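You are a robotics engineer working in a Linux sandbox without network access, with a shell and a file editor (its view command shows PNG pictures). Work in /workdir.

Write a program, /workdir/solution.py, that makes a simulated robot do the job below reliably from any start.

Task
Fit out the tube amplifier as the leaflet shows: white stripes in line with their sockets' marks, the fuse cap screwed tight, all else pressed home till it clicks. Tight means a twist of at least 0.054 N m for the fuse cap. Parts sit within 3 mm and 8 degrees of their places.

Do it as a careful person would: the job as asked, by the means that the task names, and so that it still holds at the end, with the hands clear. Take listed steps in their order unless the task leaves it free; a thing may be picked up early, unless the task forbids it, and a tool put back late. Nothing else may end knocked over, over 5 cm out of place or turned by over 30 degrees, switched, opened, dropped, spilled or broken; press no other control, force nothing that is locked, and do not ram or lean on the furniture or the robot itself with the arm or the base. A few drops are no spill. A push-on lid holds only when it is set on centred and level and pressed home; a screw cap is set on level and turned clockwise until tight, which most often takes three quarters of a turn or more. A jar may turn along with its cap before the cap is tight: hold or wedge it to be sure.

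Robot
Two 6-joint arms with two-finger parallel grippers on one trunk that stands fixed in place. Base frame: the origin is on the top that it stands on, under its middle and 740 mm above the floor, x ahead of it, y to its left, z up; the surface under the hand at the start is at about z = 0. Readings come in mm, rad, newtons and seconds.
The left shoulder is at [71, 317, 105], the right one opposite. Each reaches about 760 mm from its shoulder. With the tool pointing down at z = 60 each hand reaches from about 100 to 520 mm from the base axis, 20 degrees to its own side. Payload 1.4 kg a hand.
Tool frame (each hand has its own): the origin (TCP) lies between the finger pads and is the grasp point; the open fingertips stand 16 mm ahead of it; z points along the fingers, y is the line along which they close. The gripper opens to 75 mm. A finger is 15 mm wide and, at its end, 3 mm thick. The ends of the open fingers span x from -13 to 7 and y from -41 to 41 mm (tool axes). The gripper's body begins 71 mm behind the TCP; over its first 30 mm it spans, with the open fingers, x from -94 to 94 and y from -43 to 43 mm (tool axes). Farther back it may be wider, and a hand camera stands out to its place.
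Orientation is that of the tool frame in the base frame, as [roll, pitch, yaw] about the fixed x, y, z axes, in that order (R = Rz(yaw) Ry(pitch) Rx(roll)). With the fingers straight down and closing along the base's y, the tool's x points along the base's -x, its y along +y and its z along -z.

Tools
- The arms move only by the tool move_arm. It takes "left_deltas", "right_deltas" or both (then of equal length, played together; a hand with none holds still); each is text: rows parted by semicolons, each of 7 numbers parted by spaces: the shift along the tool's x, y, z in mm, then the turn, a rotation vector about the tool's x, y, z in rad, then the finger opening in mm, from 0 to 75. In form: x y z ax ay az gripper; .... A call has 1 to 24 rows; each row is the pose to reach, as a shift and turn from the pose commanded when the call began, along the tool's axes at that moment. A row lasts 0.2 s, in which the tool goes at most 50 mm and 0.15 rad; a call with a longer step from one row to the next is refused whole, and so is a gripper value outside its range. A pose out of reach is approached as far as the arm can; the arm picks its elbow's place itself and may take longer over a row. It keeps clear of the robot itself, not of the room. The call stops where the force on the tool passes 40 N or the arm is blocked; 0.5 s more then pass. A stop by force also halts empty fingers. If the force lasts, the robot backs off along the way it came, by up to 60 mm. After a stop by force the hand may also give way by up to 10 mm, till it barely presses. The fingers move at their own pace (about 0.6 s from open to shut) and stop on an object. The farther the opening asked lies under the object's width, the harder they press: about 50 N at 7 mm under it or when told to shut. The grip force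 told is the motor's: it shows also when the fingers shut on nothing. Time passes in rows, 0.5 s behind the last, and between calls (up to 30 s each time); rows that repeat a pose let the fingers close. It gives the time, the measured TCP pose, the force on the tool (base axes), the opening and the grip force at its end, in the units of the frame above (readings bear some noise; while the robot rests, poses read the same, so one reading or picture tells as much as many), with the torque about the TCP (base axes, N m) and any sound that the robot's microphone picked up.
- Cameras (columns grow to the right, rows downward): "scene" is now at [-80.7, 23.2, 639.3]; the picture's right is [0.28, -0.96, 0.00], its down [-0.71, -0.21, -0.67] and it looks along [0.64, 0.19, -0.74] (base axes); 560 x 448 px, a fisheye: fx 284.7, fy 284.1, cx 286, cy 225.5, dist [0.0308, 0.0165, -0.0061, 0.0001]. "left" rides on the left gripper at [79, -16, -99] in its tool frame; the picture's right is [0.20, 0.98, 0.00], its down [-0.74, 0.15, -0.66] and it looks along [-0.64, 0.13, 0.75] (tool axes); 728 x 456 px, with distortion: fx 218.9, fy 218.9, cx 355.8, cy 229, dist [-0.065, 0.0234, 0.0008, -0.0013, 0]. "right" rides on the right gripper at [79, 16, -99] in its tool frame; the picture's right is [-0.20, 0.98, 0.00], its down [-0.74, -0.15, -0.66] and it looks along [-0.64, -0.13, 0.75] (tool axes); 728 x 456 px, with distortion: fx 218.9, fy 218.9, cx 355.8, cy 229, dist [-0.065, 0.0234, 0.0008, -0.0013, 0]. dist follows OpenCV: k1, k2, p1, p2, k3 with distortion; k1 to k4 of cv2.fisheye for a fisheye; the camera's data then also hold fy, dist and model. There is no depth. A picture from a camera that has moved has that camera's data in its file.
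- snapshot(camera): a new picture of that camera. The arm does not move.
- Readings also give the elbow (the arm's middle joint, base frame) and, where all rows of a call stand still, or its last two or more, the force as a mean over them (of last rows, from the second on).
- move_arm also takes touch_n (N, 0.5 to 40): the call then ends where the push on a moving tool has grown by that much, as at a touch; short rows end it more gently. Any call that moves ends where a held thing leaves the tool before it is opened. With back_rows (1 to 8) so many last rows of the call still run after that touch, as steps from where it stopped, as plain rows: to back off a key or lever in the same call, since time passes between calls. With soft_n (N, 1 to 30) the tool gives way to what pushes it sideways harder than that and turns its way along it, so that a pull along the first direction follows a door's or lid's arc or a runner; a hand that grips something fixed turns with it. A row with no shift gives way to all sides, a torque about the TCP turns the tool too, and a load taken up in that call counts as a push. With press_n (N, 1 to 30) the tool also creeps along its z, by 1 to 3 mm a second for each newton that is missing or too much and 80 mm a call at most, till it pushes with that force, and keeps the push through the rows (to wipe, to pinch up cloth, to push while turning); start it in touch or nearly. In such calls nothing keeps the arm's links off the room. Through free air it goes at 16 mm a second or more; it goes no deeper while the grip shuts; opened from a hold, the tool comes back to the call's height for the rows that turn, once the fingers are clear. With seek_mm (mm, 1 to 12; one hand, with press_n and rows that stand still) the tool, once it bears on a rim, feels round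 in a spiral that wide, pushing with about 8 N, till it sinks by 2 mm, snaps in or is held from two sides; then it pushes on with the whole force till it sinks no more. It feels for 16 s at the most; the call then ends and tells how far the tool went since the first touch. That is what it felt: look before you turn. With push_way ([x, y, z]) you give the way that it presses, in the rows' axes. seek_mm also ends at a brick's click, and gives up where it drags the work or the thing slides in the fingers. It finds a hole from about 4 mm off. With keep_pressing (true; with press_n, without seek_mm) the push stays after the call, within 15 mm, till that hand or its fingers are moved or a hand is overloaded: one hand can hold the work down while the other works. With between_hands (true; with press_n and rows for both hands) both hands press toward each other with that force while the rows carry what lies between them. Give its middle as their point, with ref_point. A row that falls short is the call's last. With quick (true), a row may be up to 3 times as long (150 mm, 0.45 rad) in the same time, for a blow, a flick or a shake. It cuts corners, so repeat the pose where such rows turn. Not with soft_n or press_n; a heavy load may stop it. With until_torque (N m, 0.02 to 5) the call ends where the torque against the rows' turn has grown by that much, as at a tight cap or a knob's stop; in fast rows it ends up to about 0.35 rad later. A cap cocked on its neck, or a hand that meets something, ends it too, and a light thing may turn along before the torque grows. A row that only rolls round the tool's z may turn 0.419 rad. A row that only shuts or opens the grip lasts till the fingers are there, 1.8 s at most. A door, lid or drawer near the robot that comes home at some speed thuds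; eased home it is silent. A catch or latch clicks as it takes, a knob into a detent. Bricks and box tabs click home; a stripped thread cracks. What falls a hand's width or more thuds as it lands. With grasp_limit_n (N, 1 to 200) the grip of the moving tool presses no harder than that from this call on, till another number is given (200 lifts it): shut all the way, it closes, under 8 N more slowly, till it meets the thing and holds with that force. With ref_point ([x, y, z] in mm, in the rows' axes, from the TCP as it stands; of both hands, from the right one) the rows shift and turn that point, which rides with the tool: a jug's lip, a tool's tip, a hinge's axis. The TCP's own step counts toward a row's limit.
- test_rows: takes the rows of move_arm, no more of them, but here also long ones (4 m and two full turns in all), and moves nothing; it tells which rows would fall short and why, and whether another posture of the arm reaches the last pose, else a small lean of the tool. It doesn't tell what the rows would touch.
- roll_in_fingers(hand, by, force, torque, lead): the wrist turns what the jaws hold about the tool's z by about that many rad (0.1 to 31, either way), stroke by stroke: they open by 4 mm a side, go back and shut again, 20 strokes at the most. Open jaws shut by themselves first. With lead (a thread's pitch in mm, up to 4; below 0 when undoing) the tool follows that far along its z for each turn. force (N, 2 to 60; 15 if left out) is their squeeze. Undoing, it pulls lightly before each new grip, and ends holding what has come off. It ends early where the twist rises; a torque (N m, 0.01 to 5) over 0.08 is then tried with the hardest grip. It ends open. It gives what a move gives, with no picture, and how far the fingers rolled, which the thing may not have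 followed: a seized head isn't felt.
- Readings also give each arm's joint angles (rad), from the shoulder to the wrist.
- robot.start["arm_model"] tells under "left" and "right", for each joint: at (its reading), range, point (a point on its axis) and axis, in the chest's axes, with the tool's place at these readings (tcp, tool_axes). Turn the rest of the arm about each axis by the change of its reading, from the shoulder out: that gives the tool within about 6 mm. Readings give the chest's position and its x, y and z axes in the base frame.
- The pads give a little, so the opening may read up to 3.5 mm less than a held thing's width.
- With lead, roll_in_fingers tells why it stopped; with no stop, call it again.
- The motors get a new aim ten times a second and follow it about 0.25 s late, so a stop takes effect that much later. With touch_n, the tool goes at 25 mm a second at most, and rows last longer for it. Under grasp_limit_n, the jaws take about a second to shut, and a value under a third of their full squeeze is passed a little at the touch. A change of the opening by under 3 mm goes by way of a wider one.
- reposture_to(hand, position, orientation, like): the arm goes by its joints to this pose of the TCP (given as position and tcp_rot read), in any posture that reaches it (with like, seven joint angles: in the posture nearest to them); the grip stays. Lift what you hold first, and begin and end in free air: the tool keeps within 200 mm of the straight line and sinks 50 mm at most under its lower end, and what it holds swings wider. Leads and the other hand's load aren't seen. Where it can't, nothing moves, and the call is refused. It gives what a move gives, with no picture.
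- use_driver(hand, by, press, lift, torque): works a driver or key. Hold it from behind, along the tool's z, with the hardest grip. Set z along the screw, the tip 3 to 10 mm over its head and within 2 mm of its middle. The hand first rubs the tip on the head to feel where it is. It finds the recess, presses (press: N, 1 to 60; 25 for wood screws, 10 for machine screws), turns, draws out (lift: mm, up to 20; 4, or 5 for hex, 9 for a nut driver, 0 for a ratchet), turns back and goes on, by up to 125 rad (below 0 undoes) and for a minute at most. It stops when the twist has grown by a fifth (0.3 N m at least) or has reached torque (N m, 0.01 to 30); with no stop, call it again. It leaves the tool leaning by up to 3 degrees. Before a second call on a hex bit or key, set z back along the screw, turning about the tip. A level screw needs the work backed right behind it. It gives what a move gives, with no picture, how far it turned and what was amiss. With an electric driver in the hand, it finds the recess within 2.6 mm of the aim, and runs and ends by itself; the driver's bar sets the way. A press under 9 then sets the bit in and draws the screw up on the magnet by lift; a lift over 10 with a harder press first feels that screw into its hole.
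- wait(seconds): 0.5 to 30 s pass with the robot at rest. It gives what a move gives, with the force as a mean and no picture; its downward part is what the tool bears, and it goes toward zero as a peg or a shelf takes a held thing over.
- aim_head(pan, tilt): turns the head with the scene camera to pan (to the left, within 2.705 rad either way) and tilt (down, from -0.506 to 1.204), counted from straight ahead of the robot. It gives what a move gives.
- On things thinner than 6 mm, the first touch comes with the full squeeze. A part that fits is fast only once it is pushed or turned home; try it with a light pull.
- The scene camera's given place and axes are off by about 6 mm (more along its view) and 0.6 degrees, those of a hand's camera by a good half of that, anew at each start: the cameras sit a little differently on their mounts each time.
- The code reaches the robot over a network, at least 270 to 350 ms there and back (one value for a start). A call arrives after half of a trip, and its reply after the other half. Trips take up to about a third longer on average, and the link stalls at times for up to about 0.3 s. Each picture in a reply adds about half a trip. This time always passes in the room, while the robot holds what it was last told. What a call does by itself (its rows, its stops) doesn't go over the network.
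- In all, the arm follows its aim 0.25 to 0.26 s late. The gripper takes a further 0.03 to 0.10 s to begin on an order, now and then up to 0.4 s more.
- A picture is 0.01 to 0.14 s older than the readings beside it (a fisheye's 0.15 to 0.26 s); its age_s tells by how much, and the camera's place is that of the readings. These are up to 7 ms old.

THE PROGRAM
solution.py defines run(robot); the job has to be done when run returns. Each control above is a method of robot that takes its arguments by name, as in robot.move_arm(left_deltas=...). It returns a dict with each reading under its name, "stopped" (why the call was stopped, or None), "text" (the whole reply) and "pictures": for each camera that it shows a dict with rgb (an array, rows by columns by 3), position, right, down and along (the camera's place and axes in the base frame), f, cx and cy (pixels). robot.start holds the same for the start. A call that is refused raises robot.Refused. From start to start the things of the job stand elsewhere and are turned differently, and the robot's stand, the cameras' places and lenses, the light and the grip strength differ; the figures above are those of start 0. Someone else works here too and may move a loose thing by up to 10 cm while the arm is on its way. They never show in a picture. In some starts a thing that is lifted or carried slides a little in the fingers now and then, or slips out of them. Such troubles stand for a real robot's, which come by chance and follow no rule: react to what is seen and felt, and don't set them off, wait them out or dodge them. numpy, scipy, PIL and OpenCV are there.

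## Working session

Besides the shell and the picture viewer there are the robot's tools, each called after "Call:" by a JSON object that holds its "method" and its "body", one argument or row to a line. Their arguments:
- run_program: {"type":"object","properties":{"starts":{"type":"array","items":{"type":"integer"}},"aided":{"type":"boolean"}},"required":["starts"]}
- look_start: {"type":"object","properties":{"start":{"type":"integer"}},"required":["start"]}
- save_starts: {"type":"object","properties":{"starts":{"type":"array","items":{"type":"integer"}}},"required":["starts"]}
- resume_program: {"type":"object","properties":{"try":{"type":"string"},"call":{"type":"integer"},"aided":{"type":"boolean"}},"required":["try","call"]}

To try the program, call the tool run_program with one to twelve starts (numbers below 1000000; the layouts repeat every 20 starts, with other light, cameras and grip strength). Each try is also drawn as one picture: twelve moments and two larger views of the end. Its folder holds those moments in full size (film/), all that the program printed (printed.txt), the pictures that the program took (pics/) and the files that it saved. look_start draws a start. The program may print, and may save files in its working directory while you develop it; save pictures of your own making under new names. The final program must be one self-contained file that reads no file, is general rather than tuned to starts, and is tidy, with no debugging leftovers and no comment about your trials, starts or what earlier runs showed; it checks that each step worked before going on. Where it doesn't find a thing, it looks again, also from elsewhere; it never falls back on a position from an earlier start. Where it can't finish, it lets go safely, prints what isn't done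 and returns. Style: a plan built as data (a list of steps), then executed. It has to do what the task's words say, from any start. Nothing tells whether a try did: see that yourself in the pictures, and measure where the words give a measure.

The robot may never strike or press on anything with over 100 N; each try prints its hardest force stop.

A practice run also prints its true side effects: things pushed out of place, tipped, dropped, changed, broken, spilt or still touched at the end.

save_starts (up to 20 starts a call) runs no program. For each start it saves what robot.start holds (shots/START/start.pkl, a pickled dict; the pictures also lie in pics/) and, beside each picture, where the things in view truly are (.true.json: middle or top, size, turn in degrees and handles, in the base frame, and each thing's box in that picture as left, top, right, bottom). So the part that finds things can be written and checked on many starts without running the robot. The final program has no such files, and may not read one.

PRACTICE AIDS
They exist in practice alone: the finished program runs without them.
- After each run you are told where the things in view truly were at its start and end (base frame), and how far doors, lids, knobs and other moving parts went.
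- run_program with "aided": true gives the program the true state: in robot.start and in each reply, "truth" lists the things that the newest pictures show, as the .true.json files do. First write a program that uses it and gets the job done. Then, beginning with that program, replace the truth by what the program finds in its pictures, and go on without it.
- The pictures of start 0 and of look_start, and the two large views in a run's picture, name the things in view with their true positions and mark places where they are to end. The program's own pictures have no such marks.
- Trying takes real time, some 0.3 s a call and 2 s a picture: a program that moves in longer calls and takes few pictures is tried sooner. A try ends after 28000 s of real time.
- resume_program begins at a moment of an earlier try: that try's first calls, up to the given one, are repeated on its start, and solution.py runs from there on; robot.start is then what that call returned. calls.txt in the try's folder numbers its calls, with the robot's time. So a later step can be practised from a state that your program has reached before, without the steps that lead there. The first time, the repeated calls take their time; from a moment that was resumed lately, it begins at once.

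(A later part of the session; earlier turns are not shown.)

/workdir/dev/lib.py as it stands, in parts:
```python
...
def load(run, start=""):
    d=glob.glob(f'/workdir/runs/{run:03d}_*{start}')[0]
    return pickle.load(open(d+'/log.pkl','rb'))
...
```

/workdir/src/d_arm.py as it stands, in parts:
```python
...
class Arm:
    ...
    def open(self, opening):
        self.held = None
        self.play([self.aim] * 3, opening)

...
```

```bash
cd /workdir && cat src/d_arm.py src/e_cell.py
```

```text
# ---------------------------------------------------------------- the arms

JOINTS = [0, 1, 3, 4, 5, 6]                              # the six of the seven readings that move
FRICTION = np.array([3., 7., 4., 4., 5., 4.5]) / 1000    # rad by which a moving joint trails its aim
STIFFNESS = np.array([80., 80., 80., 10., 10., 10.])     # N m per rad between a joint and its aim


def leaning(place, heading, lean):
    """A tool pose: the fingers point down and, by lean, towards heading; they close level."""
    return pose(place, turn((0, 0, heading)) @ turn((0, -lean, 0)) @ np.diag([-1., 1., -1.]))


def between(a, b, count):
    """count poses from a (left out) to b, on a straight line."""
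    way = turn_vector(a[:3, :3].T @ b[:3, :3])
    return [pose(a[:3, 3] + t * (b[:3, 3] - a[:3, 3]), a[:3, :3] @ turn(t * way))
            for t in np.arange(1, count + 1) / count]


class Kinematics:
    """An arm's geometry; joint angles and poses come in stacks."""

    def __init__(self, model, chest):
        self.at, self.limits = np.array(model['at'])[JOINTS], np.array(model['range'])[JOINTS]
        self.points, self.axes = np.array(model['point'])[JOINTS] + chest, unit(np.array(model['axis'])[JOINTS])
        u, _, vt = np.linalg.svd(np.array(model['tool_axes']).T)
        self.tool = pose(np.array(model['tcp']) + chest, u @ vt)
        self.base = self.points[0]

    def forward(self, q):
        """Tool poses and Jacobians (base frame)."""
        q = np.atleast_2d(q)
        T = np.tile(np.eye(4), (len(q), 1, 1))
        axes, points = [], []
        for axis, point, angle in zip(self.axes, self.points, (q - self.at).T):
            axes.append(T[:, :3, :3] @ axis)
            points.append(T[:, :3, :3] @ point + T[:, :3, 3])
            link = np.tile(np.eye(4), (len(q), 1, 1))
            link[:, :3, :3] = Rotation.from_rotvec(angle[:, None] * axis).as_matrix()
            link[:, :3, 3] = point - link[:, :3, :3] @ point
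            T = T @ link
        T = T @ self.tool
        axes, points = np.stack(axes, 1), np.stack(points, 1)
        return T, np.concatenate([np.cross(axes, T[:, None, :3, 3] - points), axes], 2).transpose(0, 2, 1)

    def bearing(self, place):
        return np.arctan2(place[..., 1] - self.base[1], place[..., 0] - self.base[0])

    def solve(self, tools, near=None):
        """Joint angles for these poses, and whether they reach them."""
        tools = np.array(tools).reshape(-1, 4, 4)
        q = np.tile([0, .3, 1.5, .9, 1.57, 0] if near is None else near, (len(tools), 1))
        if near is None:
            q[:, 0] = self.bearing(tools[:, :3, 3]) * self.axes[0, 2]
        for _ in range(25):
            T, J = self.forward(q)
            twist = Rotation.from_matrix(tools[:, :3, :3] @ T[:, :3, :3].transpose(0, 2, 1)).as_rotvec()
            miss = np.c_[tools[:, :3, 3] - T[:, :3, 3], 200 * twist]
            if np.abs(miss).max() < .005:
                break
            J[:, 3:] *= 200
            Jt = J.transpose(0, 2, 1)
            step = np.linalg.solve(Jt @ J + 30 * np.eye(6), Jt @ miss[..., None])[..., 0]
            q = q + step / np.maximum(1, np.abs(step).max(1, keepdims=True) / .5)
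        return q, np.abs(miss).max(1) < .5

    def room(self, q):
        """How far the joints stay from their ends, and the elbow from being straight."""
        return (np.minimum(q - self.limits[:, 0], self.limits[:, 1] - q) - (0, 0, .25, 0, 0, 0)).min(1)


class Trouble(Exception):
    """A step did not work."""


class Lost(Trouble):
    """A station is not where it was."""

    def __init__(self, station):
        super().__init__(f'the {station.name} is not where it was')
        self.station = station


class Arm:
    """One arm. Its true pose is that of the joints' readings plus their offsets, with a local correction."""

    def __init__(self, robot, name):
        self.robot, self.name = robot, name
        self.kin = Kinematics(robot.start['arm_model'][name], np.array(robot.start['chest position']))
        self.offsets, self.local, self.sag = np.zeros(6), np.eye(4), np.zeros(6)
        self.held, self.snaps = None, 0
        self.taken = self.hold = np.eye(4)      # the held part's pose in the tool: as gripped, and as last seen
        self.note(robot.start)
        self.aim, self.opening = self.joints.copy(), self.width
        self.mount = inverse(self.read) @ Picture(robot.start['pictures'][name]).told
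        self.mount_known = False

    def note(self, reply):
        axes = Rotation.from_euler('xyz', reply[self.name + '_tcp_rot']).as_matrix()
        self.read = pose(reply[self.name + '_position'], axes)
        self.joints = self.kin.solve(self.read, np.array(reply[self.name + '_joint angles'])[JOINTS])[0][0]
        self.width, self.twist = reply[self.name + '_grip_width'], reply[self.name + '_torque'][2]
        self.snaps += any(line.startswith('heard') and ('snap' in line or 'click' in line)
                          for line in reply.get('text', '').splitlines())

    def modelled(self):
        """The tool's pose by the joint offsets alone."""
        return self.kin.forward(self.joints + self.offsets)[0][0]

    @property
    def tool(self):
        return self.modelled() @ self.local

    def joints_for(self, tools):
        """The joint readings at which the tool truly has these poses, and the room left to the joints' ends."""
        q, reached = self.kin.solve(np.array(tools).reshape(-1, 4, 4) @ inverse(self.local))
        return q - self.offsets, np.where(reached, self.kin.room(q - self.offsets), -1.)

    def play(self, aims, opening=None, **options):
        """Sends the joints through these aims, a row each, or more rows where one would be too long."""
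        self.opening = self.opening if opening is None else min(opening, 75.)
        aims = np.array([self.aim, *aims])
        poses, rows = self.kin.forward(aims)[0], []
        for a, b, start, end in zip(aims, aims[1:], poses, poses[1:]):
            way = step_of(inverse(start) @ end)
            count = int(max(np.linalg.norm(way[:3]) / 38, np.linalg.norm(way[3:]) / .125)) + 1
            rows += list(np.linspace(a, b, count + 1)[1:])
        for first in range(0, len(rows), 24):
            chunk = rows[first:first + 24]
            start, *poses = self.kin.forward([self.aim, *chunk])[0]
            text = '; '.join('%.3f %.3f %.3f %.5f %.5f %.5f %.2f' % (*step_of(inverse(start) @ T), self.opening)
                             for T in poses)
            try:
                reply = self.robot.move_arm(**{self.name + '_deltas': text}, **options)
            except self.robot.Refused as refusal:
                raise Trouble(f'a move of the {self.name} hand was refused: {refusal}')
            self.note(reply)
            stop = reply['stopped'] or next((key for key in reply if 'out of reach' in key), None)
            self.aim = self.joints.copy() if stop else chunk[-1]
            if stop:
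                raise Trouble(stop)
            if self.held and not self.grips(self.held.kind):
                raise Trouble(f'the {self.held.name} left the fingers')

    def line(self, goal, pace, start=None):
        """Joint angles along a straight line to a true pose, pace mm apart at most."""
        start = self.tool if start is None else start
        way = step_of(inverse(start) @ goal)
        count = int(max(np.linalg.norm(way[:3]) / pace, np.linalg.norm(way[3:]) / .1)) + 1
        q, room = self.joints_for(between(start, goal, count))
        if room.min() < 0:
            raise Trouble(f"a place is out of the {self.name} hand's reach")
        return q

    def glide(self, goal, pace=6.):
        """Goes straight to a true pose; joints that move are led by their friction."""
        path = self.line(goal, pace)
        change = path[-1] - self.joints
        lead = np.where(np.abs(change) > .003, np.sign(change) * FRICTION + self.sag, self.aim - self.joints)
        self.play(np.vstack([path, path[-1], path[-1]]) + lead)

    def miss(self, goal):
        """How far the tool is from a pose: sideways and in height."""
        miss = (goal - self.tool)[:3, 3]
        return np.hypot(*miss[:2]), abs(miss[2])

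    def approach(self, goal, along=-UP, within=.7, tries=3):
        """Comes to a true pose along a direction.

        Each joint first backs off, then runs one way only: so its friction is known, and it can go straight on.
        """
        q, beyond = self.joints_for([goal, pose(4 * along) @ goal])[0]
        way = np.where(beyond > q, 1., -1.)
        back = way * (2 * FRICTION + .006)
        for _ in range(tries):
            top = pose(-max((goal - self.tool)[:3, 3] @ along, 0) * along) @ goal
            across, lead = self.line(top, 8.), way * FRICTION + self.sag
            turning = across[-1] - np.outer([1, 1, .6, .3, .1], back)
            self.play(np.vstack([across - back, turning, self.line(goal, 6., top), q, q]) + lead)
            self.sag = self.sag + .6 * (self.aim - self.joints - lead)
            sideways, height = self.miss(goal)
            if sideways < within and height < 1 + within:
                break

    def pushing(self, force, point):
        """By how much the aims must lead the joints for the tool to push with just this force at this point."""
        J, lever = self.kin.forward(self.joints + self.offsets)[1][0], point - self.tool[:3, 3]
        return J.T @ np.r_[force, np.cross(lever, force)] / 1000 / STIFFNESS

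    def relax(self):
        """Takes the load off the joints."""
        self.play(np.linspace(self.aim, self.joints + self.sag, 5)[1:])

    def shut(self, force):
        self.play([self.aim] * 6, 0., grasp_limit_n=force)

    def open(self, opening):
        self.held = None
        self.play([self.aim] * 3, opening)

    def grips(self, kind):
        """Whether the shut fingers have something as thick as this kind between them."""
        return kind.width - 4 < self.width < kind.width + 2.5

    def picture(self):
        picture = Picture(self.robot.snapshot(camera=self.name)['pictures'][self.name])
        if not self.mount_known and self.width > 60:
            self.find_mount(picture)
        for points in fingers(self.width) + [PALM]:
            picture.cover(apply(inverse(self.mount), points), 2)
        return picture

    def find_mount(self, picture):
        """Finds where the camera sits on the gripper, from the open fingers' edges."""
        view, root, edges = inverse(self.mount), np.diag(spread(4., .25)), finger_edges(self.width)
        fit = Fit(picture, view, lambda _: edges, root, search(picture, view, lambda _: edges, root, (4., 2.5, 1.5)))
        if fit.support > .6:
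            self.mount, self.mount_known = inverse(fit.view), True

    def balls(self, opening):
        """Balls that fill the hand and what it holds."""
        if not self.held:
            return hand_balls(opening, self.mount[:3, 3])
        load = part_balls(self.held.kind)
        return np.vstack([hand_balls(self.width, self.mount[:3, 3]), np.c_[apply(self.hold, load[:, :3]), load[:, 3]]])


# ---------------------------------------------------------------- seeing and moving

SEEN = .45      # the share of a model's edges that a picture must show for the thing to count as found


class Cell:
    """The robot at its bench. Sightings refine the stations' poses and the arms' joint offsets."""

    def __init__(self, robot):
        self.robot, self.bench = robot, Bench()
        self.left, self.right = self.arms = [Arm(robot, 'left'), Arm(robot, 'right')]
        self.bench.fixtures = [(np.eye(4), [Round([(70, 0), (70, 135)], at=arm.kin.base)]) for arm in self.arms]
        self.bench.fixtures.append((np.eye(4), [Round([(35, 0), (35, 700)], at=(-20, 0))]))
        joints = np.radians([1., 1.5, 1.5, 2., 2., 3.])
        self.doubt = np.diag(np.r_[joints, joints, np.zeros(9)] ** 2)

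    # ---- the scene camera

    def locate(self, station, picture):
        """Looks for a station in a picture of the scene camera; tells whether it is there."""
        shown, camera = [(np.eye(4), station.solids)] + self.bench.parts_at(station), inverse(picture.told)

        def edges_at(view):
            return seen_edges(shown, [], inverse(view)[:3, 3], 4.)

        places = grid((*station.area[0], 12), (*station.area[1], 12), (-.7, .7, .07))
        rows = edges_at(camera @ flat_pose(*places[:, :2].mean(0)))
        scores = sweep(picture, camera @ flat_poses(places), rows, picture.nearness(3.))
        fine, found = picture.nearness(1.2), []
        for place in best_places(places, scores, 6, 25):
            views = camera @ flat_poses(place + grid((-12, 12, 3), (-12, 12, 3), (-.08, .08, .02)))
            view = views[np.argmax(sweep(picture, views, edges_at(views[len(views) // 2]), fine, 300))]
            view = Fit(picture, view, edges_at, np.diag(spread(4., (.4, .4, 1.2))), sigmas=(1.5, 1., .7)).view
            found.append((sweep(picture, view[None], edges_at(view), fine, 1000)[0], picture.told @ view))
        score, T = max(found, key=lambda f: f[0])
        if score > .38:
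            station.pose, k = flat_pose(*T[:2, 3], 0, yaw_of(T)), 12 + 3 * self.bench.stations.index(station)
            self.doubt[k:k + 3], self.doubt[:, k:k + 3] = 0, 0
            self.doubt[k:k + 3, k:k + 3] = np.diag([8., 8., np.radians(1.)]) ** 2
        return score > .38

    def locate_all(self, stations, picture=None):
        """Finds these stations with the scene camera, turning the head and the arms aside for another view."""
        for view in [None] * bool(picture) + [(.2, 1., 0), (.6, .9, .5), (-.2, .9, .5), (.2, .8, 1.)]:
            if view:
                if view[2]:
                    for arm in self.arms:
                        self.park(arm, view[2])
                self.robot.aim_head(pan=view[0], tilt=view[1])
                picture = Picture(self.robot.snapshot(camera='scene')['pictures']['scene'])
            stations = [station for station in stations if not self.locate(station, picture)]
            if not stations:
                return
        raise Trouble('the %s is not to be seen' % stations[0].name)

    # ---- the hands' cameras

    def sighting_slopes(self, arm, station):
        """How the tool's pose in a station (as a step of the tool) depends on the offsets and that station's pose."""
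        slopes, tool = np.zeros((6, 21)), arm.modelled()
        J, back = arm.kin.forward(arm.joints + arm.offsets)[1][0], tool[:3, :3].T
        i, j = 6 * self.arms.index(arm), 12 + 3 * self.bench.stations.index(station)
        slopes[:, i:i + 6] = np.vstack([back @ J[:3], back @ J[3:]])
        slopes[:, j:j + 3] = -carried(inverse(tool) @ station.pose, np.eye(6)[:, [0, 1, 5]])
        return slopes

    def learn(self, arm, station, tool_in_station):
        """A Kalman step for the joint offsets and the stations' poses."""
        slopes = self.sighting_slopes(arm, station)
        miss = step_of(inverse(arm.modelled()) @ station.pose @ tool_in_station)
        gain = self.doubt @ slopes.T @ np.linalg.inv(slopes @ self.doubt @ slopes.T + np.diag(spread(2., .7) ** 2))
        change = gain @ miss
        self.doubt = self.doubt - gain @ slopes @ self.doubt
        for k, each in enumerate(self.arms):
            each.offsets = each.offsets + change[6 * k:6 * k + 6]
        for each, (x, y, yaw) in zip(self.bench.stations, change[12:].reshape(3, 3)):
            each.pose = each.pose @ flat_pose(x, y, 0, yaw)

    def sight(self, arm, station, picture, but=(), fresh=False):
        """Finds the station in a hand's picture and corrects the tool's pose by it; fresh: after a long way."""
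        shown = [(np.eye(4), station.solids)] + self.bench.parts_at(station, but)
        tool = inverse(station.pose) @ arm.tool
        blockers = [(p.pose, p.kind.solids) for p in but if p.station is station]
        if arm.held:
            blockers.append((tool @ arm.hold, arm.held.kind.solids))
        slopes = self.sighting_slopes(arm, station)
        doubt = np.diag(spread(2., .8) ** 2) + (slopes @ self.doubt @ slopes.T if fresh else 0)
        root, view = carried(tool, np.linalg.cholesky(doubt)), inverse(tool @ arm.mount)

        def edges_at(view):
            return seen_edges(shown, blockers, inverse(view)[:3, 3])

        fit = Fit(picture, view, edges_at, root)
        for wider, count, good in ((1.5, 2500, .66 if fresh else .58), (3., 12000, .55)):
            if fit.support < good:
                start = search(picture, view, edges_at, wider * root, count=count)
                fit = max(fit, Fit(picture, view, edges_at, wider * root, start), key=lambda f: f.support)
        if fit.support > SEEN and fit.count > 100:
            tool = inverse(arm.mount @ fit.view)
            if fresh:
                self.learn(arm, station, tool)
            arm.local = inverse(arm.modelled()) @ station.pose @ tool
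            return fit
        return None

    def look(self, arm, station, but=(), fresh=False):
        """Takes a picture and corrects the tool's pose by the station in it."""
        for _ in range(2):
            picture = arm.picture()
            if self.sight(arm, station, picture, but, fresh):
                return picture
        raise Lost(station)

    def fit_part(self, arm, picture, part, at, root, start=None):
        """Fits a part near a pose in the base frame; returns the fit and the pose that it gives."""
        camera, back = arm.tool @ arm.mount, inverse(at)
        around = [(back @ s.pose, s.solids) for s in self.bench.stations]
        others = [(back @ p.in_base(), p.kind.solids) for p in self.bench.parts.values()
                  if p.station and p is not part and p.seat[:2, 3].tolist() != part.seat[:2, 3].tolist()
                  and not any(s.clear for s in p.kind.solids)]

        def edges_at(view):
            return seen_edges([(np.eye(4), part.kind.solids)], others, inverse(view)[:3, 3], 1., around)

        view = inverse(camera) @ at
        fit = Fit(picture, view, edges_at, root, start and start(view, edges_at))
        return fit, camera @ fit.view

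    def confirm(self, arm, picture, part):
        """Whether the part is where it is thought to be; corrects its place a little."""
        root = np.diag(spread((1.5, 1.5, .4), (.7, .7, .01)))
        fit, at = self.fit_part(arm, picture, part, part.in_base(), root)
        if fit.support > SEEN:
            middle = np.array([0, 0, part.kind.grip_at])
            shift = apply(at, middle) - apply(part.in_base(), middle)
            part.pose = inverse(part.station.pose) @ pose(shift * (1, 1, 0)) @ part.in_base()
        return fit.support > SEEN

    def find(self, arm, picture, part, within=140):
        """Looks for a part that stands somewhere near its last place; tells whether it was found."""
        camera, last = arm.tool @ arm.mount, part.in_base()
        places = last[:2, 3] + grid((-within, within, 2.5), (-within, within, 2.5))
        for other in self.bench.parts.values():
            if other.station and other is not part:
                apart = np.linalg.norm(places - other.in_base()[:2, 3], axis=1)
                places = places[apart > other.kind.radius + part.kind.radius - 3]
        towards = camera[:2, 3] - places
        places = np.c_[places, np.arctan2(towards[:, 1], towards[:, 0]), self.bench.ground(places)]
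        rows = seen_edges([(np.eye(4), part.kind.solids)], [], np.array([110., 0, 130]), 1.)
        views = inverse(camera) @ flat_poses(places[:, :3], places[:, 3])
        scores = sweep(picture, views, rows, picture.nearness(2.), 100)
        root, best = np.diag(spread((2.5, 2.5, .5), (.7, .7, .01))), (SEEN + .05, None)
        for x, y, _, z in best_places(places, scores, 8, 6):
            fit, at = self.fit_part(arm, picture, part, flat_pose(x, y, z, yaw_of(last)), root)
            if fit.count > 40 and fit.support > best[0]:
                best = fit.support, flat_pose(*at[:2, 3], z, yaw_of(last))
        if best[1] is not None:
            part.pose = inverse(part.station.pose) @ best[1]
        return best[1] is not None

    def see_hold(self, arm, picture):
        """Corrects the held part's pose in the fingers by the picture, also if it has slid."""
        part, at = arm.held, arm.tool @ arm.taken
        pad = inverse(arm.taken) @ pose(PAD)
        pad[:3, :3] = turn((0, 0, np.arctan2(-pad[0, 1], pad[1, 1])))
        firm = carried(pad, np.diag(spread((.8, .5, .6), (.7, 1.5, .01))))
        loose = carried(pad, np.diag(spread((3., .5, 5.), (.7, 6., .01))))
        fit, found = self.fit_part(arm, picture, part, at, firm)
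        slid, moved = self.fit_part(arm, picture, part, at, loose,
                                    lambda view, edges_at: search(picture, view, edges_at, loose, (3., 1.5), 1200))
        if slid.support > max(fit.support + .06, SEEN):
            fit, found = slid, moved
            arm.taken = inverse(arm.tool) @ found
        if fit.support > .35:
            arm.hold = inverse(arm.tool) @ found
        if part.kind.keyed:
            angle = stripe_angle(picture, inverse(arm.mount) @ arm.hold)
            if angle is not None:
                arm.hold, arm.taken = (T @ flat_pose(0, 0, 0, angle) for T in (arm.hold, arm.taken))
        return fit

    # ---- ways through free air

    def obstacles(self, arm, but=()):
        other = self.arms[arm is self.left].tool
        hand = Round([(95, other[2, 3] - 20), (95, other[2, 3] + 300)], at=apply(other, (-20, 0, -90)))
        return self.bench.obstacles(but) + [(np.eye(4), [hand])]

    def route(self, arm, goal, opening, wanted=18.):
        """Joint angles along a way to goal that keeps the hand and its load clear of all that is known."""
        start, end = arm.joints, arm.joints_for(goal)[0][0]
        balls, obstacles = arm.balls(opening), self.obstacles(arm)

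        def shortfall(stops):
            stops = np.array(stops)
            lengths = np.linalg.norm(np.diff(arm.kin.forward(stops)[0][:, :3, 3], axis=0), axis=1)
            along = np.r_[0, np.cumsum(lengths + 150 * np.abs(np.diff(stops, axis=0)).max(1) + 1e-6)]
            t = np.union1d(np.linspace(0, along[-1], max(8, int(along[-1] / 22))), along)
            q = np.stack([np.interp(t, along, column) for column in stops.T], 1)
            gaps = clearance(arm.kin.forward(q + arm.offsets)[0], balls, obstacles)
            need = np.minimum(wanted, np.minimum(gaps[0] - 1 + .1 * t, gaps[-1] - 1 + .1 * (t[-1] - t)))
            return np.maximum(need - gaps, 0).max()

        def raised(tool, rise, back):
            place = tool[:3, 3] + rise * UP
            bearing = arm.kin.bearing(place)
            out = np.array([np.cos(bearing), np.sin(bearing), 0])
            tries = [pose(place - back * out, turn(lean * np.cross(out, UP)) @ tool[:3, :3])
                     for lean in np.radians(np.arange(0, 50, 4))]
            q, room = arm.joints_for(tries)
            return q[np.argmax(room > .06)] if (room > .06).any() else None

        best, here = (shortfall([start, end]), [start, end]), arm.tool
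        top = max(here[2, 3], goal[2, 3])
        for rise, back in [(0, 0), (30, 0), (60, 0), (30, 50), (90, 0), (60, 70), (120, 0), (100, 110), (150, 50)]:
            if best[0] <= 0:
                break
            vias = [raised(T, top + rise - T[2, 3], back) for T in (here, goal)]
            if all(q is not None for q in vias):
                best = min(best, (shortfall([start, *vias, end]), [start, *vias, end]), key=lambda b: b[0])
        if best[0] > wanted - 6:
            raise Trouble(f'there is no clear way for the {arm.name} hand')
        return best[1]

    def travel(self, arm, goal, opening=None):
        """Takes the hand through free air to a true pose."""
        arm.local = np.eye(4)
        if arm.joints_for(goal)[1][0] < .01:
            raise Trouble(f"a place is out of the {arm.name} hand's reach")
        stops = self.route(arm, goal, max(opening or 0, arm.opening))
        aims, last = [], arm.kin.forward(arm.aim)[0][0]
        for a, b in zip(stops, stops[1:]):
            angles = np.linspace(a, b, 80)
            for q, T in zip(angles, arm.kin.forward(angles)[0]):
                way = step_of(inverse(last) @ T)
                if np.linalg.norm(way[:3]) > 28 or np.linalg.norm(way[3:]) > .105:
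                    aims.append(q)
                    last = T
            aims.append(b)
            last = T
        arm.play(aims + aims[-1:] * 2, opening)

    def stand(self, arm, bearing, reach, height, lean=.1):
        """A pose for the hand, at a bearing from the arm's base that counts towards the arm's own side."""
        bearing = bearing if arm is self.left else -bearing
        return leaning((*(arm.kin.base[:2] + reach * np.array([np.cos(bearing), np.sin(bearing)])), height),
                       bearing, lean)

    def park(self, arm, further=0.):
        """Takes an empty hand up and aside, unless it is there."""
        goal = self.stand(arm, .8 + further, 220, 190)
        if np.linalg.norm((goal - arm.tool)[:3, 3]) > 30:
            self.travel(arm, goal, 75.)

    def survey(self):
        """Finds the stations, then lets each hand see the chassis and its tray from above."""
        chassis, *trays = self.bench.stations
        self.locate_all(self.bench.stations, Picture(self.robot.start['pictures']['scene']))
        for arm in self.arms:
            arm.glide(pose((0, 0, max(175 - arm.tool[2, 3], 1))) @ arm.tool, 15.)
        for arm, tray in zip(self.arms, trays):
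            for station, aim in ((tray, (40, 0, 0)), (chassis, (-50, 40 if arm is self.left else -130, 0))):
                place = apply(station.pose, aim)
                for back, height in ((30, 165), (70, 180)):
                    bearing = arm.kin.bearing(place)
                    reach = max(np.linalg.norm((place - arm.kin.base)[:2]) - back, 180)
                    self.travel(arm, self.stand(arm, bearing if arm is self.left else -bearing, reach, height,
                                                .1 + max(reach - 350, 0) / 250), 75.)
                    if self.sight(arm, station, arm.picture(), fresh=True) and arm.mount_known:
                        break
        self.park(self.right)
```

```bash
cd /workdir && cat src/f_work.py src/g_run.py; cat dev/mk.sh dev/debug.py dev/lib.py dev/t3.py
```

```text
# ---------------------------------------------------------------- the work

SPARE = 8.      # mm between the part and each open finger


def backed(tools, kind):
    """Tool poses drawn back along the fingers till these are clear of a part that they had between them."""
    lean = np.arccos(np.clip(-tools[..., 2, 2], -1, 1))
    way = 20 + np.minimum((kind.height - kind.grip_at + 4) / np.maximum(np.cos(lean), .1),
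                          (kind.radius + 14) / np.maximum(np.sin(lean), .1))
    result = tools.copy()
    result[..., :3, 3] -= way[..., None] * tools[..., :3, 2]
    return result


def grips_of(kind):
    """Tool poses in a part's frame, by lean and by heading."""
    leans, headings = np.radians(np.arange(0, kind.most_lean + 1, 5)), np.radians(np.arange(0, 360, 10))
    tools = np.array([[leaning((0, 0, 0), heading, lean) for heading in headings] for lean in leans])
    tools[..., :3, 3] = kind.grip_at * UP - tools[..., :3, :3] @ PAD
    return tools


class Fitter(Cell):
    """Takes the parts from their trays to their sockets."""

    # ---- choosing

    def rate(self, arm, part, tools, lift):
        """How good these tool poses are for taking or leaving the part: clear of all else, and easy to reach."""
        flat = tools.reshape(-1, 4, 4)
        heading = np.arctan2(-flat[:, 0, 1], flat[:, 1, 1])
        aside = np.abs(wrap(heading - arm.kin.bearing(flat[:, :3, 3])))
        scores, ok = np.full(len(flat), -np.inf), np.flatnonzero((aside < 2) & (flat[:, 2, 2] < -.2))
        for poses in (flat, pose(lift * UP) @ flat, backed(flat, part.kind)):
            if len(ok):
                ok = ok[arm.joints_for(poses[ok])[1] > .08]
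        if len(ok):
            balls, obstacles = hand_balls(part.kind.width + 2 * SPARE, arm.mount[:3, 3]), self.obstacles(arm, [part])
            gap = np.minimum(clearance(flat[ok], balls, obstacles),
                             clearance(backed(flat[ok], part.kind), balls, obstacles) - 4)
            scores[ok] = np.minimum(gap, 14) + 4 * np.minimum(gap - 3, 0) - 4 * aside[ok]
        return scores.reshape(tools.shape[:-2])

    def rate_seat(self, arm, part, tools):
        """Like rate, at the part's socket; a short reach is stiffer, and a stripe should face the camera."""
        chassis, kind = self.bench.chassis.pose, part.kind
        scores = self.rate(arm, part, tools, kind.free_at - kind.home_at + 18)
        scores -= np.linalg.norm(tools[..., :2, 3] - arm.kin.base[:2], axis=-1) / 60
        if kind.keyed:
            heading = np.arctan2(-tools[..., 0, 1], tools[..., 1, 1])
            scores -= 20 * np.maximum(np.abs(wrap(heading - yaw_of(chassis))) - 1., 0)
        return scores

    def choose_grip(self, part):
        """The arm, and the tool's pose in the part's frame, that serve best both to take the part and to fit it."""
        grips, choices = grips_of(part.kind), []
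        for arm in self.arms:
            take = self.rate(arm, part, part.in_base() @ grips, 22)
            if np.isfinite(take).any():
                put = self.rate_seat(arm, part, self.bench.chassis.pose @ part.seat @ grips)
                total = take + (put if part.kind.keyed else put.max(1, keepdims=True))
                total -= .5 * np.arange(len(grips))[:, None]
                best = np.unravel_index(np.argmax(total), total.shape)
                choices.append((total[best], arm, grips[best]))
        score, arm, grip = max(choices, key=lambda c: c[0], default=(-np.inf, None, None))
        if score < -60:
            raise Trouble(f'there is no way to grip the {part.name}')
        return arm, grip

    def choose_turn(self, arm, part):
        """The turn in its seat that suits the held part best."""
        if part.kind.keyed:
            return 0.
        turns = np.radians(np.arange(0, 360, 10))
        seats = self.bench.chassis.pose @ part.seat @ flat_poses(np.c_[0 * turns, 0 * turns, turns])
        return turns[np.argmax(self.rate_seat(arm, part, seats @ inverse(arm.hold)))]

    # ---- taking

    def take(self, part):
        """Picks the part up, unless a hand has it; returns that arm."""
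        for arm in self.arms:
            if arm.held is part:
                return arm
        for _ in range(4):
            arm, grip = self.choose_grip(part)
            self.park(self.arms[arm is self.left])
            self.travel(arm, backed(part.in_base() @ grip, part.kind), part.kind.width + 2 * SPARE + 2)
            picture = self.look(arm, part.station, [part], fresh=True)
            if self.confirm(arm, picture, part) and self.close_in(arm, part, grip):
                return self.grasp(arm, part)
            self.hunt(arm, part)
        raise Trouble(f'the {part.name} is never where it was seen')

    def close_in(self, arm, part, grip):
        """Brings the open fingers round the part; backs out and says so if the part is gone."""
        along = (part.in_base() @ grip)[:3, 2]
        arm.approach(part.in_base() @ grip, along, tries=1)
        if not self.confirm(arm, self.look(arm, part.station, [part]), part):
            arm.glide(backed(arm.tool, part.kind))
            return False
        sideways, height = arm.miss(part.in_base() @ grip)
        if sideways > .9 or height > 1.5:
            arm.approach(part.in_base() @ grip, along, within=.9)
        return True

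    def grasp(self, arm, part):
        """Shuts the fingers on the part, notes how it sits in them, and lifts it."""
        kind = part.kind
        arm.shut(kind.force)
        if not arm.grips(kind):
            raise Trouble(f'the fingers did not get the {part.name}')
        picture = self.look(arm, part.station, [part])
        hold = inverse(arm.tool) @ part.in_base()
        arm.taken = arm.hold = pose((0, -apply(hold, kind.grip_at * UP)[1], 0)) @ hold
        part.came_from, arm.held, part.station = (part.station, part.pose), part, None
        arm.glide(pose(22 * UP) @ arm.tool, 4.)
        return arm

    def hunt(self, arm, part):
        """Looks for a part that is not at its place: from here, then from higher up and from both sides."""
        place = part.in_base()[:3, 3]
        bearing, reach = arm.kin.bearing(place), np.linalg.norm((place - arm.kin.base)[:2])
        side = 1 if arm is self.left else -1
        for view in (None, (0, 40), (.3, 0), (-.3, 0), (0, -40)):
            if view:
                out = np.clip(reach - view[1], 190, 430)
                self.travel(arm, self.stand(arm, side * bearing + view[0], out, 150, .1 + max(out - 350, 0) / 200), 75.)
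            if self.find(arm, self.look(arm, part.station, [part], fresh=bool(view)), part):
                return
        raise Trouble(f'the {part.name} is not to be found')

    # ---- fitting

    def seated(self, arm, part, turned, height, off=(0, 0)):
        """The tool's pose with the held part upright on its socket's axis, the foot at this height."""
        x, y = part.seat[:2, 3] + off
        return self.bench.chassis.pose @ flat_pose(x, y, height, turned) @ inverse(arm.hold)

    def foot(self, arm, part):
        """How far the held part's foot is beside its socket's axis, and its height."""
        foot = (inverse(self.bench.chassis.pose) @ arm.tool @ arm.hold)[:3, 3]
        return np.hypot(*(foot - part.seat[:3, 3])[:2]), foot[2]

    def line_up(self, arm, part, turned, height, off=(0, 0), within=.7):
        """Brings the held part over its socket, by sight."""
        for _ in range(3):
            arm.approach(self.seated(arm, part, turned, height, off), within=within)
            self.see_hold(arm, self.look(arm, self.bench.chassis))
            goal = self.seated(arm, part, turned, height, off)
            error = step_of(inverse(goal @ arm.hold) @ arm.tool @ arm.hold)
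            if np.hypot(*error[:2]) < 1.3 * within and np.linalg.norm(error[3:]) < .035:
                return

    def sink(self, arm, part, turned, off, clicks):
        """Lowers the lined-up part in short steps; where it sticks, pushes harder and stirs. Tells if it got home."""
        kind, lead, snaps, force = part.kind, arm.aim - arm.joints, arm.snaps, 0.
        for _ in range(16):
            height = self.foot(arm, part)[1]
            entered, lower = height < kind.rim_at - 2.5, max(min(height, kind.rim_at + 1) - 3.5, kind.home_at - 1)
            if force > (16 if entered else 5):
                return False
            goals = [self.seated(arm, part, turned, z, off) for z in np.linspace(height, lower, 4)[1:]]
            if force:
                radius = 1.5 if entered else 1 + .8 * force
                for angle in np.arange(9) * np.pi / 4:
                    stir = off + radius * np.array([np.cos(angle), np.sin(angle)])
                    goals.append(self.seated(arm, part, turned + .06 * kind.keyed * np.sin(2 * angle), lower, stir))
            aims = arm.joints_for(goals + goals[2:3] * 2)[0] + lead
            push = arm.pushing(-force * UP, (arm.tool @ arm.hold)[:3, 3])
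            arm.play(aims + np.outer(np.minimum(np.arange(1, len(aims) + 1) / 3, 1) if force < 3 else np.ones(len(aims)), push))
            aside, now = self.foot(arm, part)
            if arm.snaps > snaps if clicks else now < kind.home_at + 1.5:
                return True
            if aside > 4:
                return False
            if now > height - 1.2:
                force += 2.5 if force < 5 else 4
        return False

    def insert(self, arm, part, turned, clicks=True):
        """Carries the held part to its socket and gets it home."""
        kind, chassis = part.kind, self.bench.chassis
        self.travel(arm, self.seated(arm, part, turned, kind.free_at + 16))
        self.see_hold(arm, self.look(arm, chassis, fresh=True))
        if kind.free_at > kind.rim_at + 6:
            self.line_up(arm, part, turned, kind.free_at + 4, within=1.)
        for radial, across in ((0, 0), (0, 0), (1.7, 0), (-1.7, 0), (0, 1.5), (0, -1.5)):
            heading = yaw_of(inverse(chassis.pose) @ arm.tool @ arm.mount @ pose(axes=turn((np.pi / 2, 0, 0))))
            off = (turn((0, 0, heading + np.pi / 2)) @ (radial, across, 0))[:2]
            self.line_up(arm, part, turned, kind.rim_at + 4, off)
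            if self.sink(arm, part, turned, off, clicks):
                return
            arm.relax()
            arm.glide(pose((kind.rim_at + 6 - self.foot(arm, part)[1]) * UP) @ arm.tool, 3.)
            self.see_hold(arm, self.look(arm, chassis))
        raise Trouble(f'the {part.name} does not go home')

    def leave(self, arm, part):
        """Lets go of a part that is home, draws back and looks at it."""
        arm.relax()
        part.station, part.pose = self.bench.chassis, part.seat
        arm.open(part.kind.width + 2 * SPARE - 3)
        arm.glide(backed(arm.tool, part.kind), 8.)
        picture = self.look(arm, self.bench.chassis, [part])
        fit, at = self.fit_part(arm, picture, part, part.in_base(), np.diag(spread((.5, .5, 2.), (1., 1., .01))))
        part.fitted = True
        return fit, at

    def press_in(self, part):
        arm = self.take(part)
        self.insert(arm, part, self.choose_turn(arm, part))
        self.leave(arm, part)

    def drop_in(self, part):
        arm = self.take(part)
        self.insert(arm, part, self.choose_turn(arm, part), clicks=False)
        self.leave(arm, part)

    def screw_on(self, part):
        """Sets the cap on and turns it clockwise, stroke by stroke, till the twist rises."""
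        arm, kind, chassis = self.take(part), part.kind, self.bench.chassis
        turns = np.radians(np.arange(0, 720, 6))
        seats = chassis.pose @ part.seat @ flat_poses(np.c_[0 * turns, 0 * turns, -turns])
        scores = self.rate(arm, part, seats @ inverse(arm.hold), 25)
        rows, first = max(((rows, np.argmax(worst)) for rows in range(6, 25, 3)
                           for worst in [np.array([scores[k:k + rows + 1].min() for k in range(60)])]
                           if worst.max() > -2), default=(0, 0))
        if not rows:
            raise Trouble('there is no room to turn the cap')
        turns = -turns[first:first + rows + 1]
        self.insert(arm, part, turns[0], clicks=False)
        height, turned = self.foot(arm, part)[1], 0.
        for stroke in range(int(26 / (turns[0] - turns[-1]))):
            if stroke:
                arm.open(kind.width + 11)
                part.station, part.pose = chassis, part.seat @ pose((height - kind.home_at) * UP)
                arm.play(arm.joints_for([self.seated(arm, part, t, height) for t in turns[::-1]])[0])
                self.look(arm, chassis, [part])
                arm.approach(self.seated(arm, part, turns[0], height), within=.8, tries=2)
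                arm.shut(28)
            lead = arm.sag + arm.pushing(-1.5 * UP, (arm.tool @ arm.hold)[:3, 3]) + np.eye(6)[5] * 0
            aims = arm.joints_for([self.seated(arm, part, t, height - 1) for t in turns[1:]])[0] + lead
            for k in range(0, rows, 3):
                arm.play(aims[k:k + 3])
                turned += 3 * np.radians(6)
                if arm.twist > .17:
                    part.seat = pose((60 - kind.home_at) * UP) @ part.seat
                    self.leave(arm, part)
                    return
            arm.relax()
            height = max(kind.home_at - 1.5 * turned / (2 * np.pi), 60)
        raise Trouble('the cap does not get tight')


# ---------------------------------------------------------------- the plan, in the leaflet's order

PLAN = [
    (Fitter.press_in, 'bulb'), (Fitter.drop_in, 'fuse'),
    (Fitter.press_in, 'dome'), (Fitter.screw_on, 'fuse cap'),
    (Fitter.press_in, 'knob 1'), (Fitter.press_in, 'knob 2'),
    (Fitter.press_in, 'small tube 1'), (Fitter.press_in, 'small tube 2'), (Fitter.press_in, 'small tube 3'),
    (Fitter.press_in, 'shield 1'), (Fitter.press_in, 'shield 2'), (Fitter.press_in, 'shield 3'),
    (Fitter.press_in, 'rectifier'),
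    (Fitter.press_in, 'capacitor'),
    (Fitter.press_in, 'output tube 1'), (Fitter.press_in, 'output tube 2')]


def run(robot):
    fitter = Fitter(robot)
    fitter.survey()
    for action, name in PLAN:
        action(fitter, fitter.bench.parts[name])
    for arm in fitter.arms:
        fitter.park(arm)
#!/bin/bash
# dev/mk.sh experiment.py : builds solution.py for an experiment
cd /workdir; cat src/[a-y]_*.py dev/debug.py "$@" > solution.py; python3 -m py_compile solution.py
# ---- development only
import pickle, time
np.set_printoptions(precision=2, suppress=True, linewidth=220)
LOG = []
SHOTS = []
def deg(s): return np.r_[s[:3], np.degrees(s[3:])]
def save():
    pickle.dump((LOG, SHOTS), open('log.pkl', 'wb'))
class Spy:
    def __init__(s, robot): s.r = robot; s.start = robot.start; s.Refused = robot.Refused; s.n = 0; s.truth = {}
    def __getattr__(s, name):
        f = getattr(s.r, name)
        def call(**kw):
            t0 = time.time(); r = f(**kw); s.n += 1; r['wall'] = (t0, time.time(), time.process_time())
            LOG.append((s.n, name, kw, {k: v for k, v in r.items() if k != 'pictures'}))
            if r.get('pictures'): s.shot = r
            known = ('left_', 'right_', 'chest', 'head pan', 'time', 'left joints', 'right joints', 'taken')
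            extra = [l for l in r['text'].split('\n') if not l.startswith(known)]
            if extra or r['stopped']: print('   [%d %s]' % (s.n, name), r['stopped'], '|', ' | '.join(extra))
            return r
        return call
def true_stations(cell, truth):
    T = {}
    for t in truth: T.setdefault(t['name'], []).append(t)
    c = T['amplifier chassis'][0]; cell.bench.chassis.pose = flat_pose(*c['centre'][:2], 0, np.radians(c['yaw'] + 90))
    for name, y in (('pilot dome', 90), ('fuse cap', -30), ('pilot bulb', 30), ('glass fuse', -90)):
        if name in T:
            d = T[name][0]; cell.bench.stations[1].pose = flat_pose(*d['centre'][:2], 0, np.radians(d['yaw'] + 90)) @ flat_pose(0, y); break
    k = T['round control knob']; cell.bench.stations[2].pose = flat_pose(*np.mean([t['centre'][:2] for t in k], 0), 0, np.radians(k[0]['yaw'] + 90))
_picture = Arm.picture
def picture(self):
    p = _picture(self); r = self.robot.shot
    SHOTS.append(dict(n=self.robot.n, hand=self.name, data=r['pictures'][self.name], truth=r.get('truth'), mount=self.mount.copy(), width=self.width, read=self.read.copy(), tool=self.tool, joints=self.joints.copy(),
                      held=self.held and self.held.name, hold=self.hold))
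    p.shot = SHOTS[-1]
    return p
Arm.picture = picture
import pickle, glob, json, sys, os, time
for f in sorted(glob.glob('/workdir/src/[a-y]_*.py')): exec(open(f).read())
exec(open('/workdir/dev/mont.py').read())
np.set_printoptions(precision=2,suppress=True,linewidth=200)
def deg(s): return np.r_[s[:3], np.degrees(s[3:])]
def readpose(r,h): return pose(r[h+'_position'],Rotation.from_euler('xyz',r[h+'_tcp_rot']).as_matrix())
def start_of(n): return pickle.load(open(f'/workdir/shots/{n%20}/start.pkl','rb'))
def load(run, start=""):
    d=glob.glob(f'/workdir/runs/{run:03d}_*{start}')[0]
    return pickle.load(open(d+'/log.pkl','rb'))
def draw(pic, outlines, s=3, box=None, flip=True, gamma=.8, pad=10):
    im=np.clip((pic.rgb[...,::-1]/255.)**gamma*255,0,255).astype(np.uint8)
    if box is None:
        P=np.vstack([o[0] for o in outlines]); box=(max(0,int(P[:,0].min())-pad),max(0,int(P[:,1].min())-pad),min(pic.width,int(P[:,0].max())+pad),min(pic.height,int(P[:,1].max())+pad))
    im=cv2.resize(im[box[1]:box[3],box[0]:box[2]],None,fx=s,fy=s,interpolation=cv2.INTER_CUBIC)
    for P,w in outlines:
        w=np.ones(len(P)) if w is None else w
        for p,ww in zip(P,w):
            q=((p-box[:2]+.5)*s-.5)*16
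            cv2.circle(im,(int(q[0]),int(q[1])),14,(0,255,0) if ww>.35 else (255,0,255),-1,cv2.LINE_AA,4)
    return np.ascontiguousarray(im[::-1,::-1]) if flip else im
exec(open('dev/lib.py').read())
exec('def true_stations'+open('dev/debug.py').read().split('def true_stations')[1].split('_picture =')[0])
class R: pass
def hl(T): return np.degrees(np.arctan2(-T[0,1],T[1,1])), np.degrees(np.arccos(-T[2,2]))
for n in eval(sys.argv[1]):
    r=R(); r.start=start_of(n); F=Fitter(r); true_stations(F,json.load(open(f'shots/{n}/pics/000_scene.true.json'))['things'])
    for a in F.arms: a.joints=a.joints_for(F.stand(a,.8,220,190))[0][0]
    o=[]; t=time.time()
    for _,name in PLAN:
        p=F.bench.parts[name]
        try: arm,g=F.choose_grip(p)
        except Trouble as e: o.append(name+' NONE'); continue
        arm.hold=inverse(g); tn=F.choose_turn(arm,p); S=F.seated(arm,p,tn,p.kind.home_at); T=p.in_base()@g
        B=hand_balls(p.kind.width+16,arm.mount[:3,3]); ob=F.obstacles(arm,[p]); gaps=clearance(np.array([T,S]),B,ob)
        o.append('%s %s L%.0f h%.0f>%.0f g%.0f/%.0f'%(name[0]+name[-1],arm.name[0],hl(T)[1],hl(T)[0],hl(S)[0],*gaps))
        p.station,p.pose=F.bench.chassis,p.seat
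    print(n,F.bench.chassis.pose[:2,3].round(),round(np.degrees(yaw_of(F.bench.chassis.pose))),'|'.join(o if len(sys.argv)>2 else o[4:6]+o[12:]),'%.0fs'%(time.time()-t),flush=True)
```

View /workdir/start0/pics/000_scene.png

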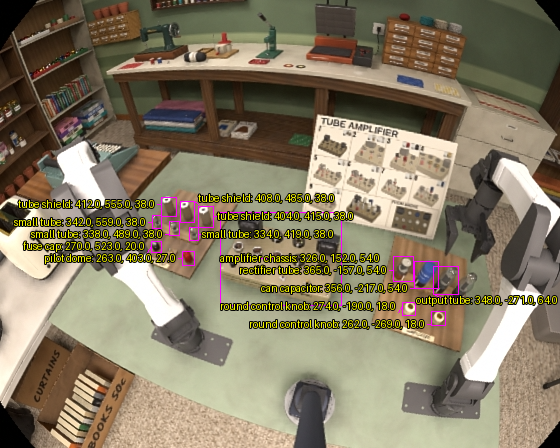

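```bash
cd /workdir && export OMP_NUM_THREADS=1 && python3 - <<'E'
import json
for n in (0,9):
    for t in json.load(open(f'shots/{n}/pics/000_scene.true.json'))['things']:
        print(n,{k:v for k,v in t.items() if k!='box'})
E
python3 dev/t3.py "[0,9]" all
```

```text
0 {'name': 'amplifier chassis', 'centre': [326.0, 152.0, 54.0], 'size': [280.0, 170.0, 108.0], 'yaw': -90.0, 'tilt': 0, 'foot_top_z': [0.0, 108.0]}
0 {'name': 'glass fuse', 'centre': [273.0, 583.0, 24.0], 'size': [6.0, 6.0, 32.0], 'yaw': -93.0, 'tilt': 0, 'foot_top_z': [8.0, 40.0]}
0 {'name': 'pilot bulb', 'centre': [267.0, 463.0, 22.0], 'size': [11.0, 11.0, 28.0], 'yaw': -93.0, 'tilt': 0, 'foot_top_z': [8.0, 36.0]}
0 {'name': 'fuse cap', 'centre': [270.0, 523.0, 20.0], 'size': [23.0, 23.0, 24.0], 'yaw': -93.0, 'tilt': 0, 'foot_top_z': [8.0, 32.0]}
0 {'name': 'pilot dome', 'centre': [263.0, 403.0, 27.0], 'size': [23.0, 23.0, 38.0], 'yaw': -93.0, 'tilt': 0, 'foot_top_z': [8.0, 46.0]}
0 {'name': 'round control knob', 'centre': [274.0, -190.0, 18.0], 'size': [27.0, 27.0, 20.0], 'yaw': -98.0, 'tilt': 0, 'foot_top_z': [8.0, 28.0]}
0 {'name': 'round control knob', 'centre': [262.0, -269.0, 18.0], 'size': [27.0, 27.0, 20.0], 'yaw': -98.0, 'tilt': 0, 'foot_top_z': [8.0, 28.0]}
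0 {'name': 'small tube', 'centre': [342.0, 559.0, 38.0], 'size': [21.0, 21.0, 55.0], 'yaw': -93.0, 'tilt': 0, 'foot_top_z': [10.0, 65.0]}
0 {'name': 'small tube', 'centre': [338.0, 489.0, 38.0], 'size': [21.0, 21.0, 55.0], 'yaw': -93.0, 'tilt': 0, 'foot_top_z': [10.0, 65.0]}
0 {'name': 'small tube', 'centre': [334.0, 419.0, 38.0], 'size': [21.0, 21.0, 55.0], 'yaw': -93.0, 'tilt': 0, 'foot_top_z': [10.0, 65.0]}
0 {'name': 'tube shield', 'centre': [412.0, 555.0, 38.0], 'size': [29.0, 29.0, 60.0], 'yaw': -93.0, 'tilt': 0, 'foot_top_z': [8.0, 69.0]}
0 {'name': 'tube shield', 'centre': [408.0, 485.0, 38.0], 'size': [29.0, 29.0, 60.0], 'yaw': -93.0, 'tilt': 0, 'foot_top_z': [8.0, 69.0]}
0 {'name': 'tube shield', 'centre': [404.0, 415.0, 38.0], 'size': [29.0, 29.0, 60.0], 'yaw': -93.0, 'tilt': 0, 'foot_top_z': [8.0, 69.0]}
0 {'name': 'rectifier tube', 'centre': [365.0, -157.0, 54.0], 'size': [32.0, 32.0, 87.0], 'yaw': -63.0, 'tilt': 0, 'foot_top_z': [10.0, 97.0]}
0 {'name': 'can capacitor', 'centre': [356.0, -217.0, 54.0], 'size': [35.0, 35.0, 87.0], 'yaw': -148.0, 'tilt': 0, 'foot_top_z': [10.0, 97.0]}
0 {'name': 'output tube', 'centre': [348.0, -271.0, 64.0], 'size': [39.0, 39.0, 108.0], 'yaw': -123.0, 'tilt': 0, 'foot_top_z': [10.0, 118.0]}
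9 {'name': 'amplifier chassis', 'centre': [309.0, 174.0, 54.0], 'size': [280.0, 170.0, 108.0], 'yaw': -107.0, 'tilt': 0, 'foot_top_z': [0.0, 108.0]}
9 {'name': 'glass fuse', 'centre': [208.0, 575.0, 24.0], 'size': [6.0, 6.0, 32.0], 'yaw': -90.0, 'tilt': 0, 'foot_top_z': [8.0, 40.0]}
9 {'name': 'pilot bulb', 'centre': [209.0, 455.0, 22.0], 'size': [11.0, 11.0, 28.0], 'yaw': -90.0, 'tilt': 0, 'foot_top_z': [8.0, 36.0]}
9 {'name': 'fuse cap', 'centre': [209.0, 515.0, 20.0], 'size': [23.0, 23.0, 24.0], 'yaw': -90.0, 'tilt': 0, 'foot_top_z': [8.0, 32.0]}
9 {'name': 'pilot dome', 'centre': [210.0, 395.0, 27.0], 'size': [23.0, 23.0, 38.0], 'yaw': -90.0, 'tilt': 0, 'foot_top_z': [8.0, 46.0]}
9 {'name': 'round control knob', 'centre': [226.0, -178.0, 18.0], 'size': [27.0, 27.0, 20.0], 'yaw': -96.0, 'tilt': 0, 'foot_top_z': [8.0, 28.0]}
9 {'name': 'round control knob', 'centre': [217.0, -258.0, 18.0], 'size': [27.0, 27.0, 20.0], 'yaw': -96.0, 'tilt': 0, 'foot_top_z': [8.0, 28.0]}
9 {'name': 'small tube', 'centre': [278.0, 556.0, 38.0], 'size': [21.0, 21.0, 55.0], 'yaw': -90.0, 'tilt': 0, 'foot_top_z': [10.0, 65.0]}
9 {'name': 'small tube', 'centre': [279.0, 486.0, 38.0], 'size': [21.0, 21.0, 55.0], 'yaw': -90.0, 'tilt': 0, 'foot_top_z': [10.0, 65.0]}
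9 {'name': 'small tube', 'centre': [280.0, 416.0, 38.0], 'size': [21.0, 21.0, 55.0], 'yaw': -90.0, 'tilt': 0, 'foot_top_z': [10.0, 65.0]}
9 {'name': 'tube shield', 'centre': [348.0, 557.0, 38.0], 'size': [29.0, 29.0, 60.0], 'yaw': -90.0, 'tilt': 0, 'foot_top_z': [8.0, 69.0]}
9 {'name': 'tube shield', 'centre': [349.0, 487.0, 38.0], 'size': [29.0, 29.0, 60.0], 'yaw': -90.0, 'tilt': 0, 'foot_top_z': [8.0, 69.0]}
9 {'name': 'tube shield', 'centre': [350.0, 417.0, 38.0], 'size': [29.0, 29.0, 60.0], 'yaw': -90.0, 'tilt': 0, 'foot_top_z': [8.0, 69.0]}
9 {'name': 'rectifier tube', 'centre': [315.0, -142.0, 54.0], 'size': [32.0, 32.0, 87.0], 'yaw': -61.0, 'tilt': 0, 'foot_top_z': [10.0, 97.0]}
9 {'name': 'can capacitor', 'centre': [309.0, -202.0, 54.0], 'size': [35.0, 35.0, 87.0], 'yaw': -146.0, 'tilt': 0, 'foot_top_z': [10.0, 97.0]}
9 {'name': 'output tube', 'centre': [303.0, -257.0, 64.0], 'size': [39.0, 39.0, 108.0], 'yaw': -121.0, 'tilt': 0, 'foot_top_z': [10.0, 118.0]}
0 [326. 152.] 0 bb l L0 h37>-30 g5/7|fe l L0 h57>-10 g10/4|de l L0 h27>-30 g12/11|fp l L0 h47>-10 g6/12|k1 l L20 h-68>-40 g4/7|k2 r L20 h12>60 g4/7|s1 l L5 h17>-30 g14/12|s2 l L20 h37>-20 g15/11|s3 l L15 h47>-10 g15/11|s1 l L5 h17>-30 g21/12|s2 l L15 h27>-70 g20/12|s3 l L5 h37>-0 g34/7|rr l L40 h-23>-50 g13/15|cr l L55 h-58>-0 g13/13|o1 l L45 h-63>-30 g15/13|o2 r L55 h62>10 g45/12 4s
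9 [309. 174.] -17 bb l L0 h50>-17 g5/7|fe l L0 h60>3 g10/4|de l L0 h30>-17 g12/11|fp l L0 h60>3 g6/12|k1 l L15 h-66>-37 g4/7|k2 l L30 h-76>-47 g3/6|s1 l L5 h20>-27 g14/12|s2 l L10 h40>-7 g14/11|s3 l L15 h50>-7 g15/11|s1 l L5 h20>-27 g21/12|s2 l L15 h30>43 g20/12|s3 l L5 h40>3 g34/7|rr l L40 h-21>-67 g13/15|cr l L55 h-56>-17 g13/13|o1 l L40 h-61>-47 g14/14|output tube 2 NONE 4s
```

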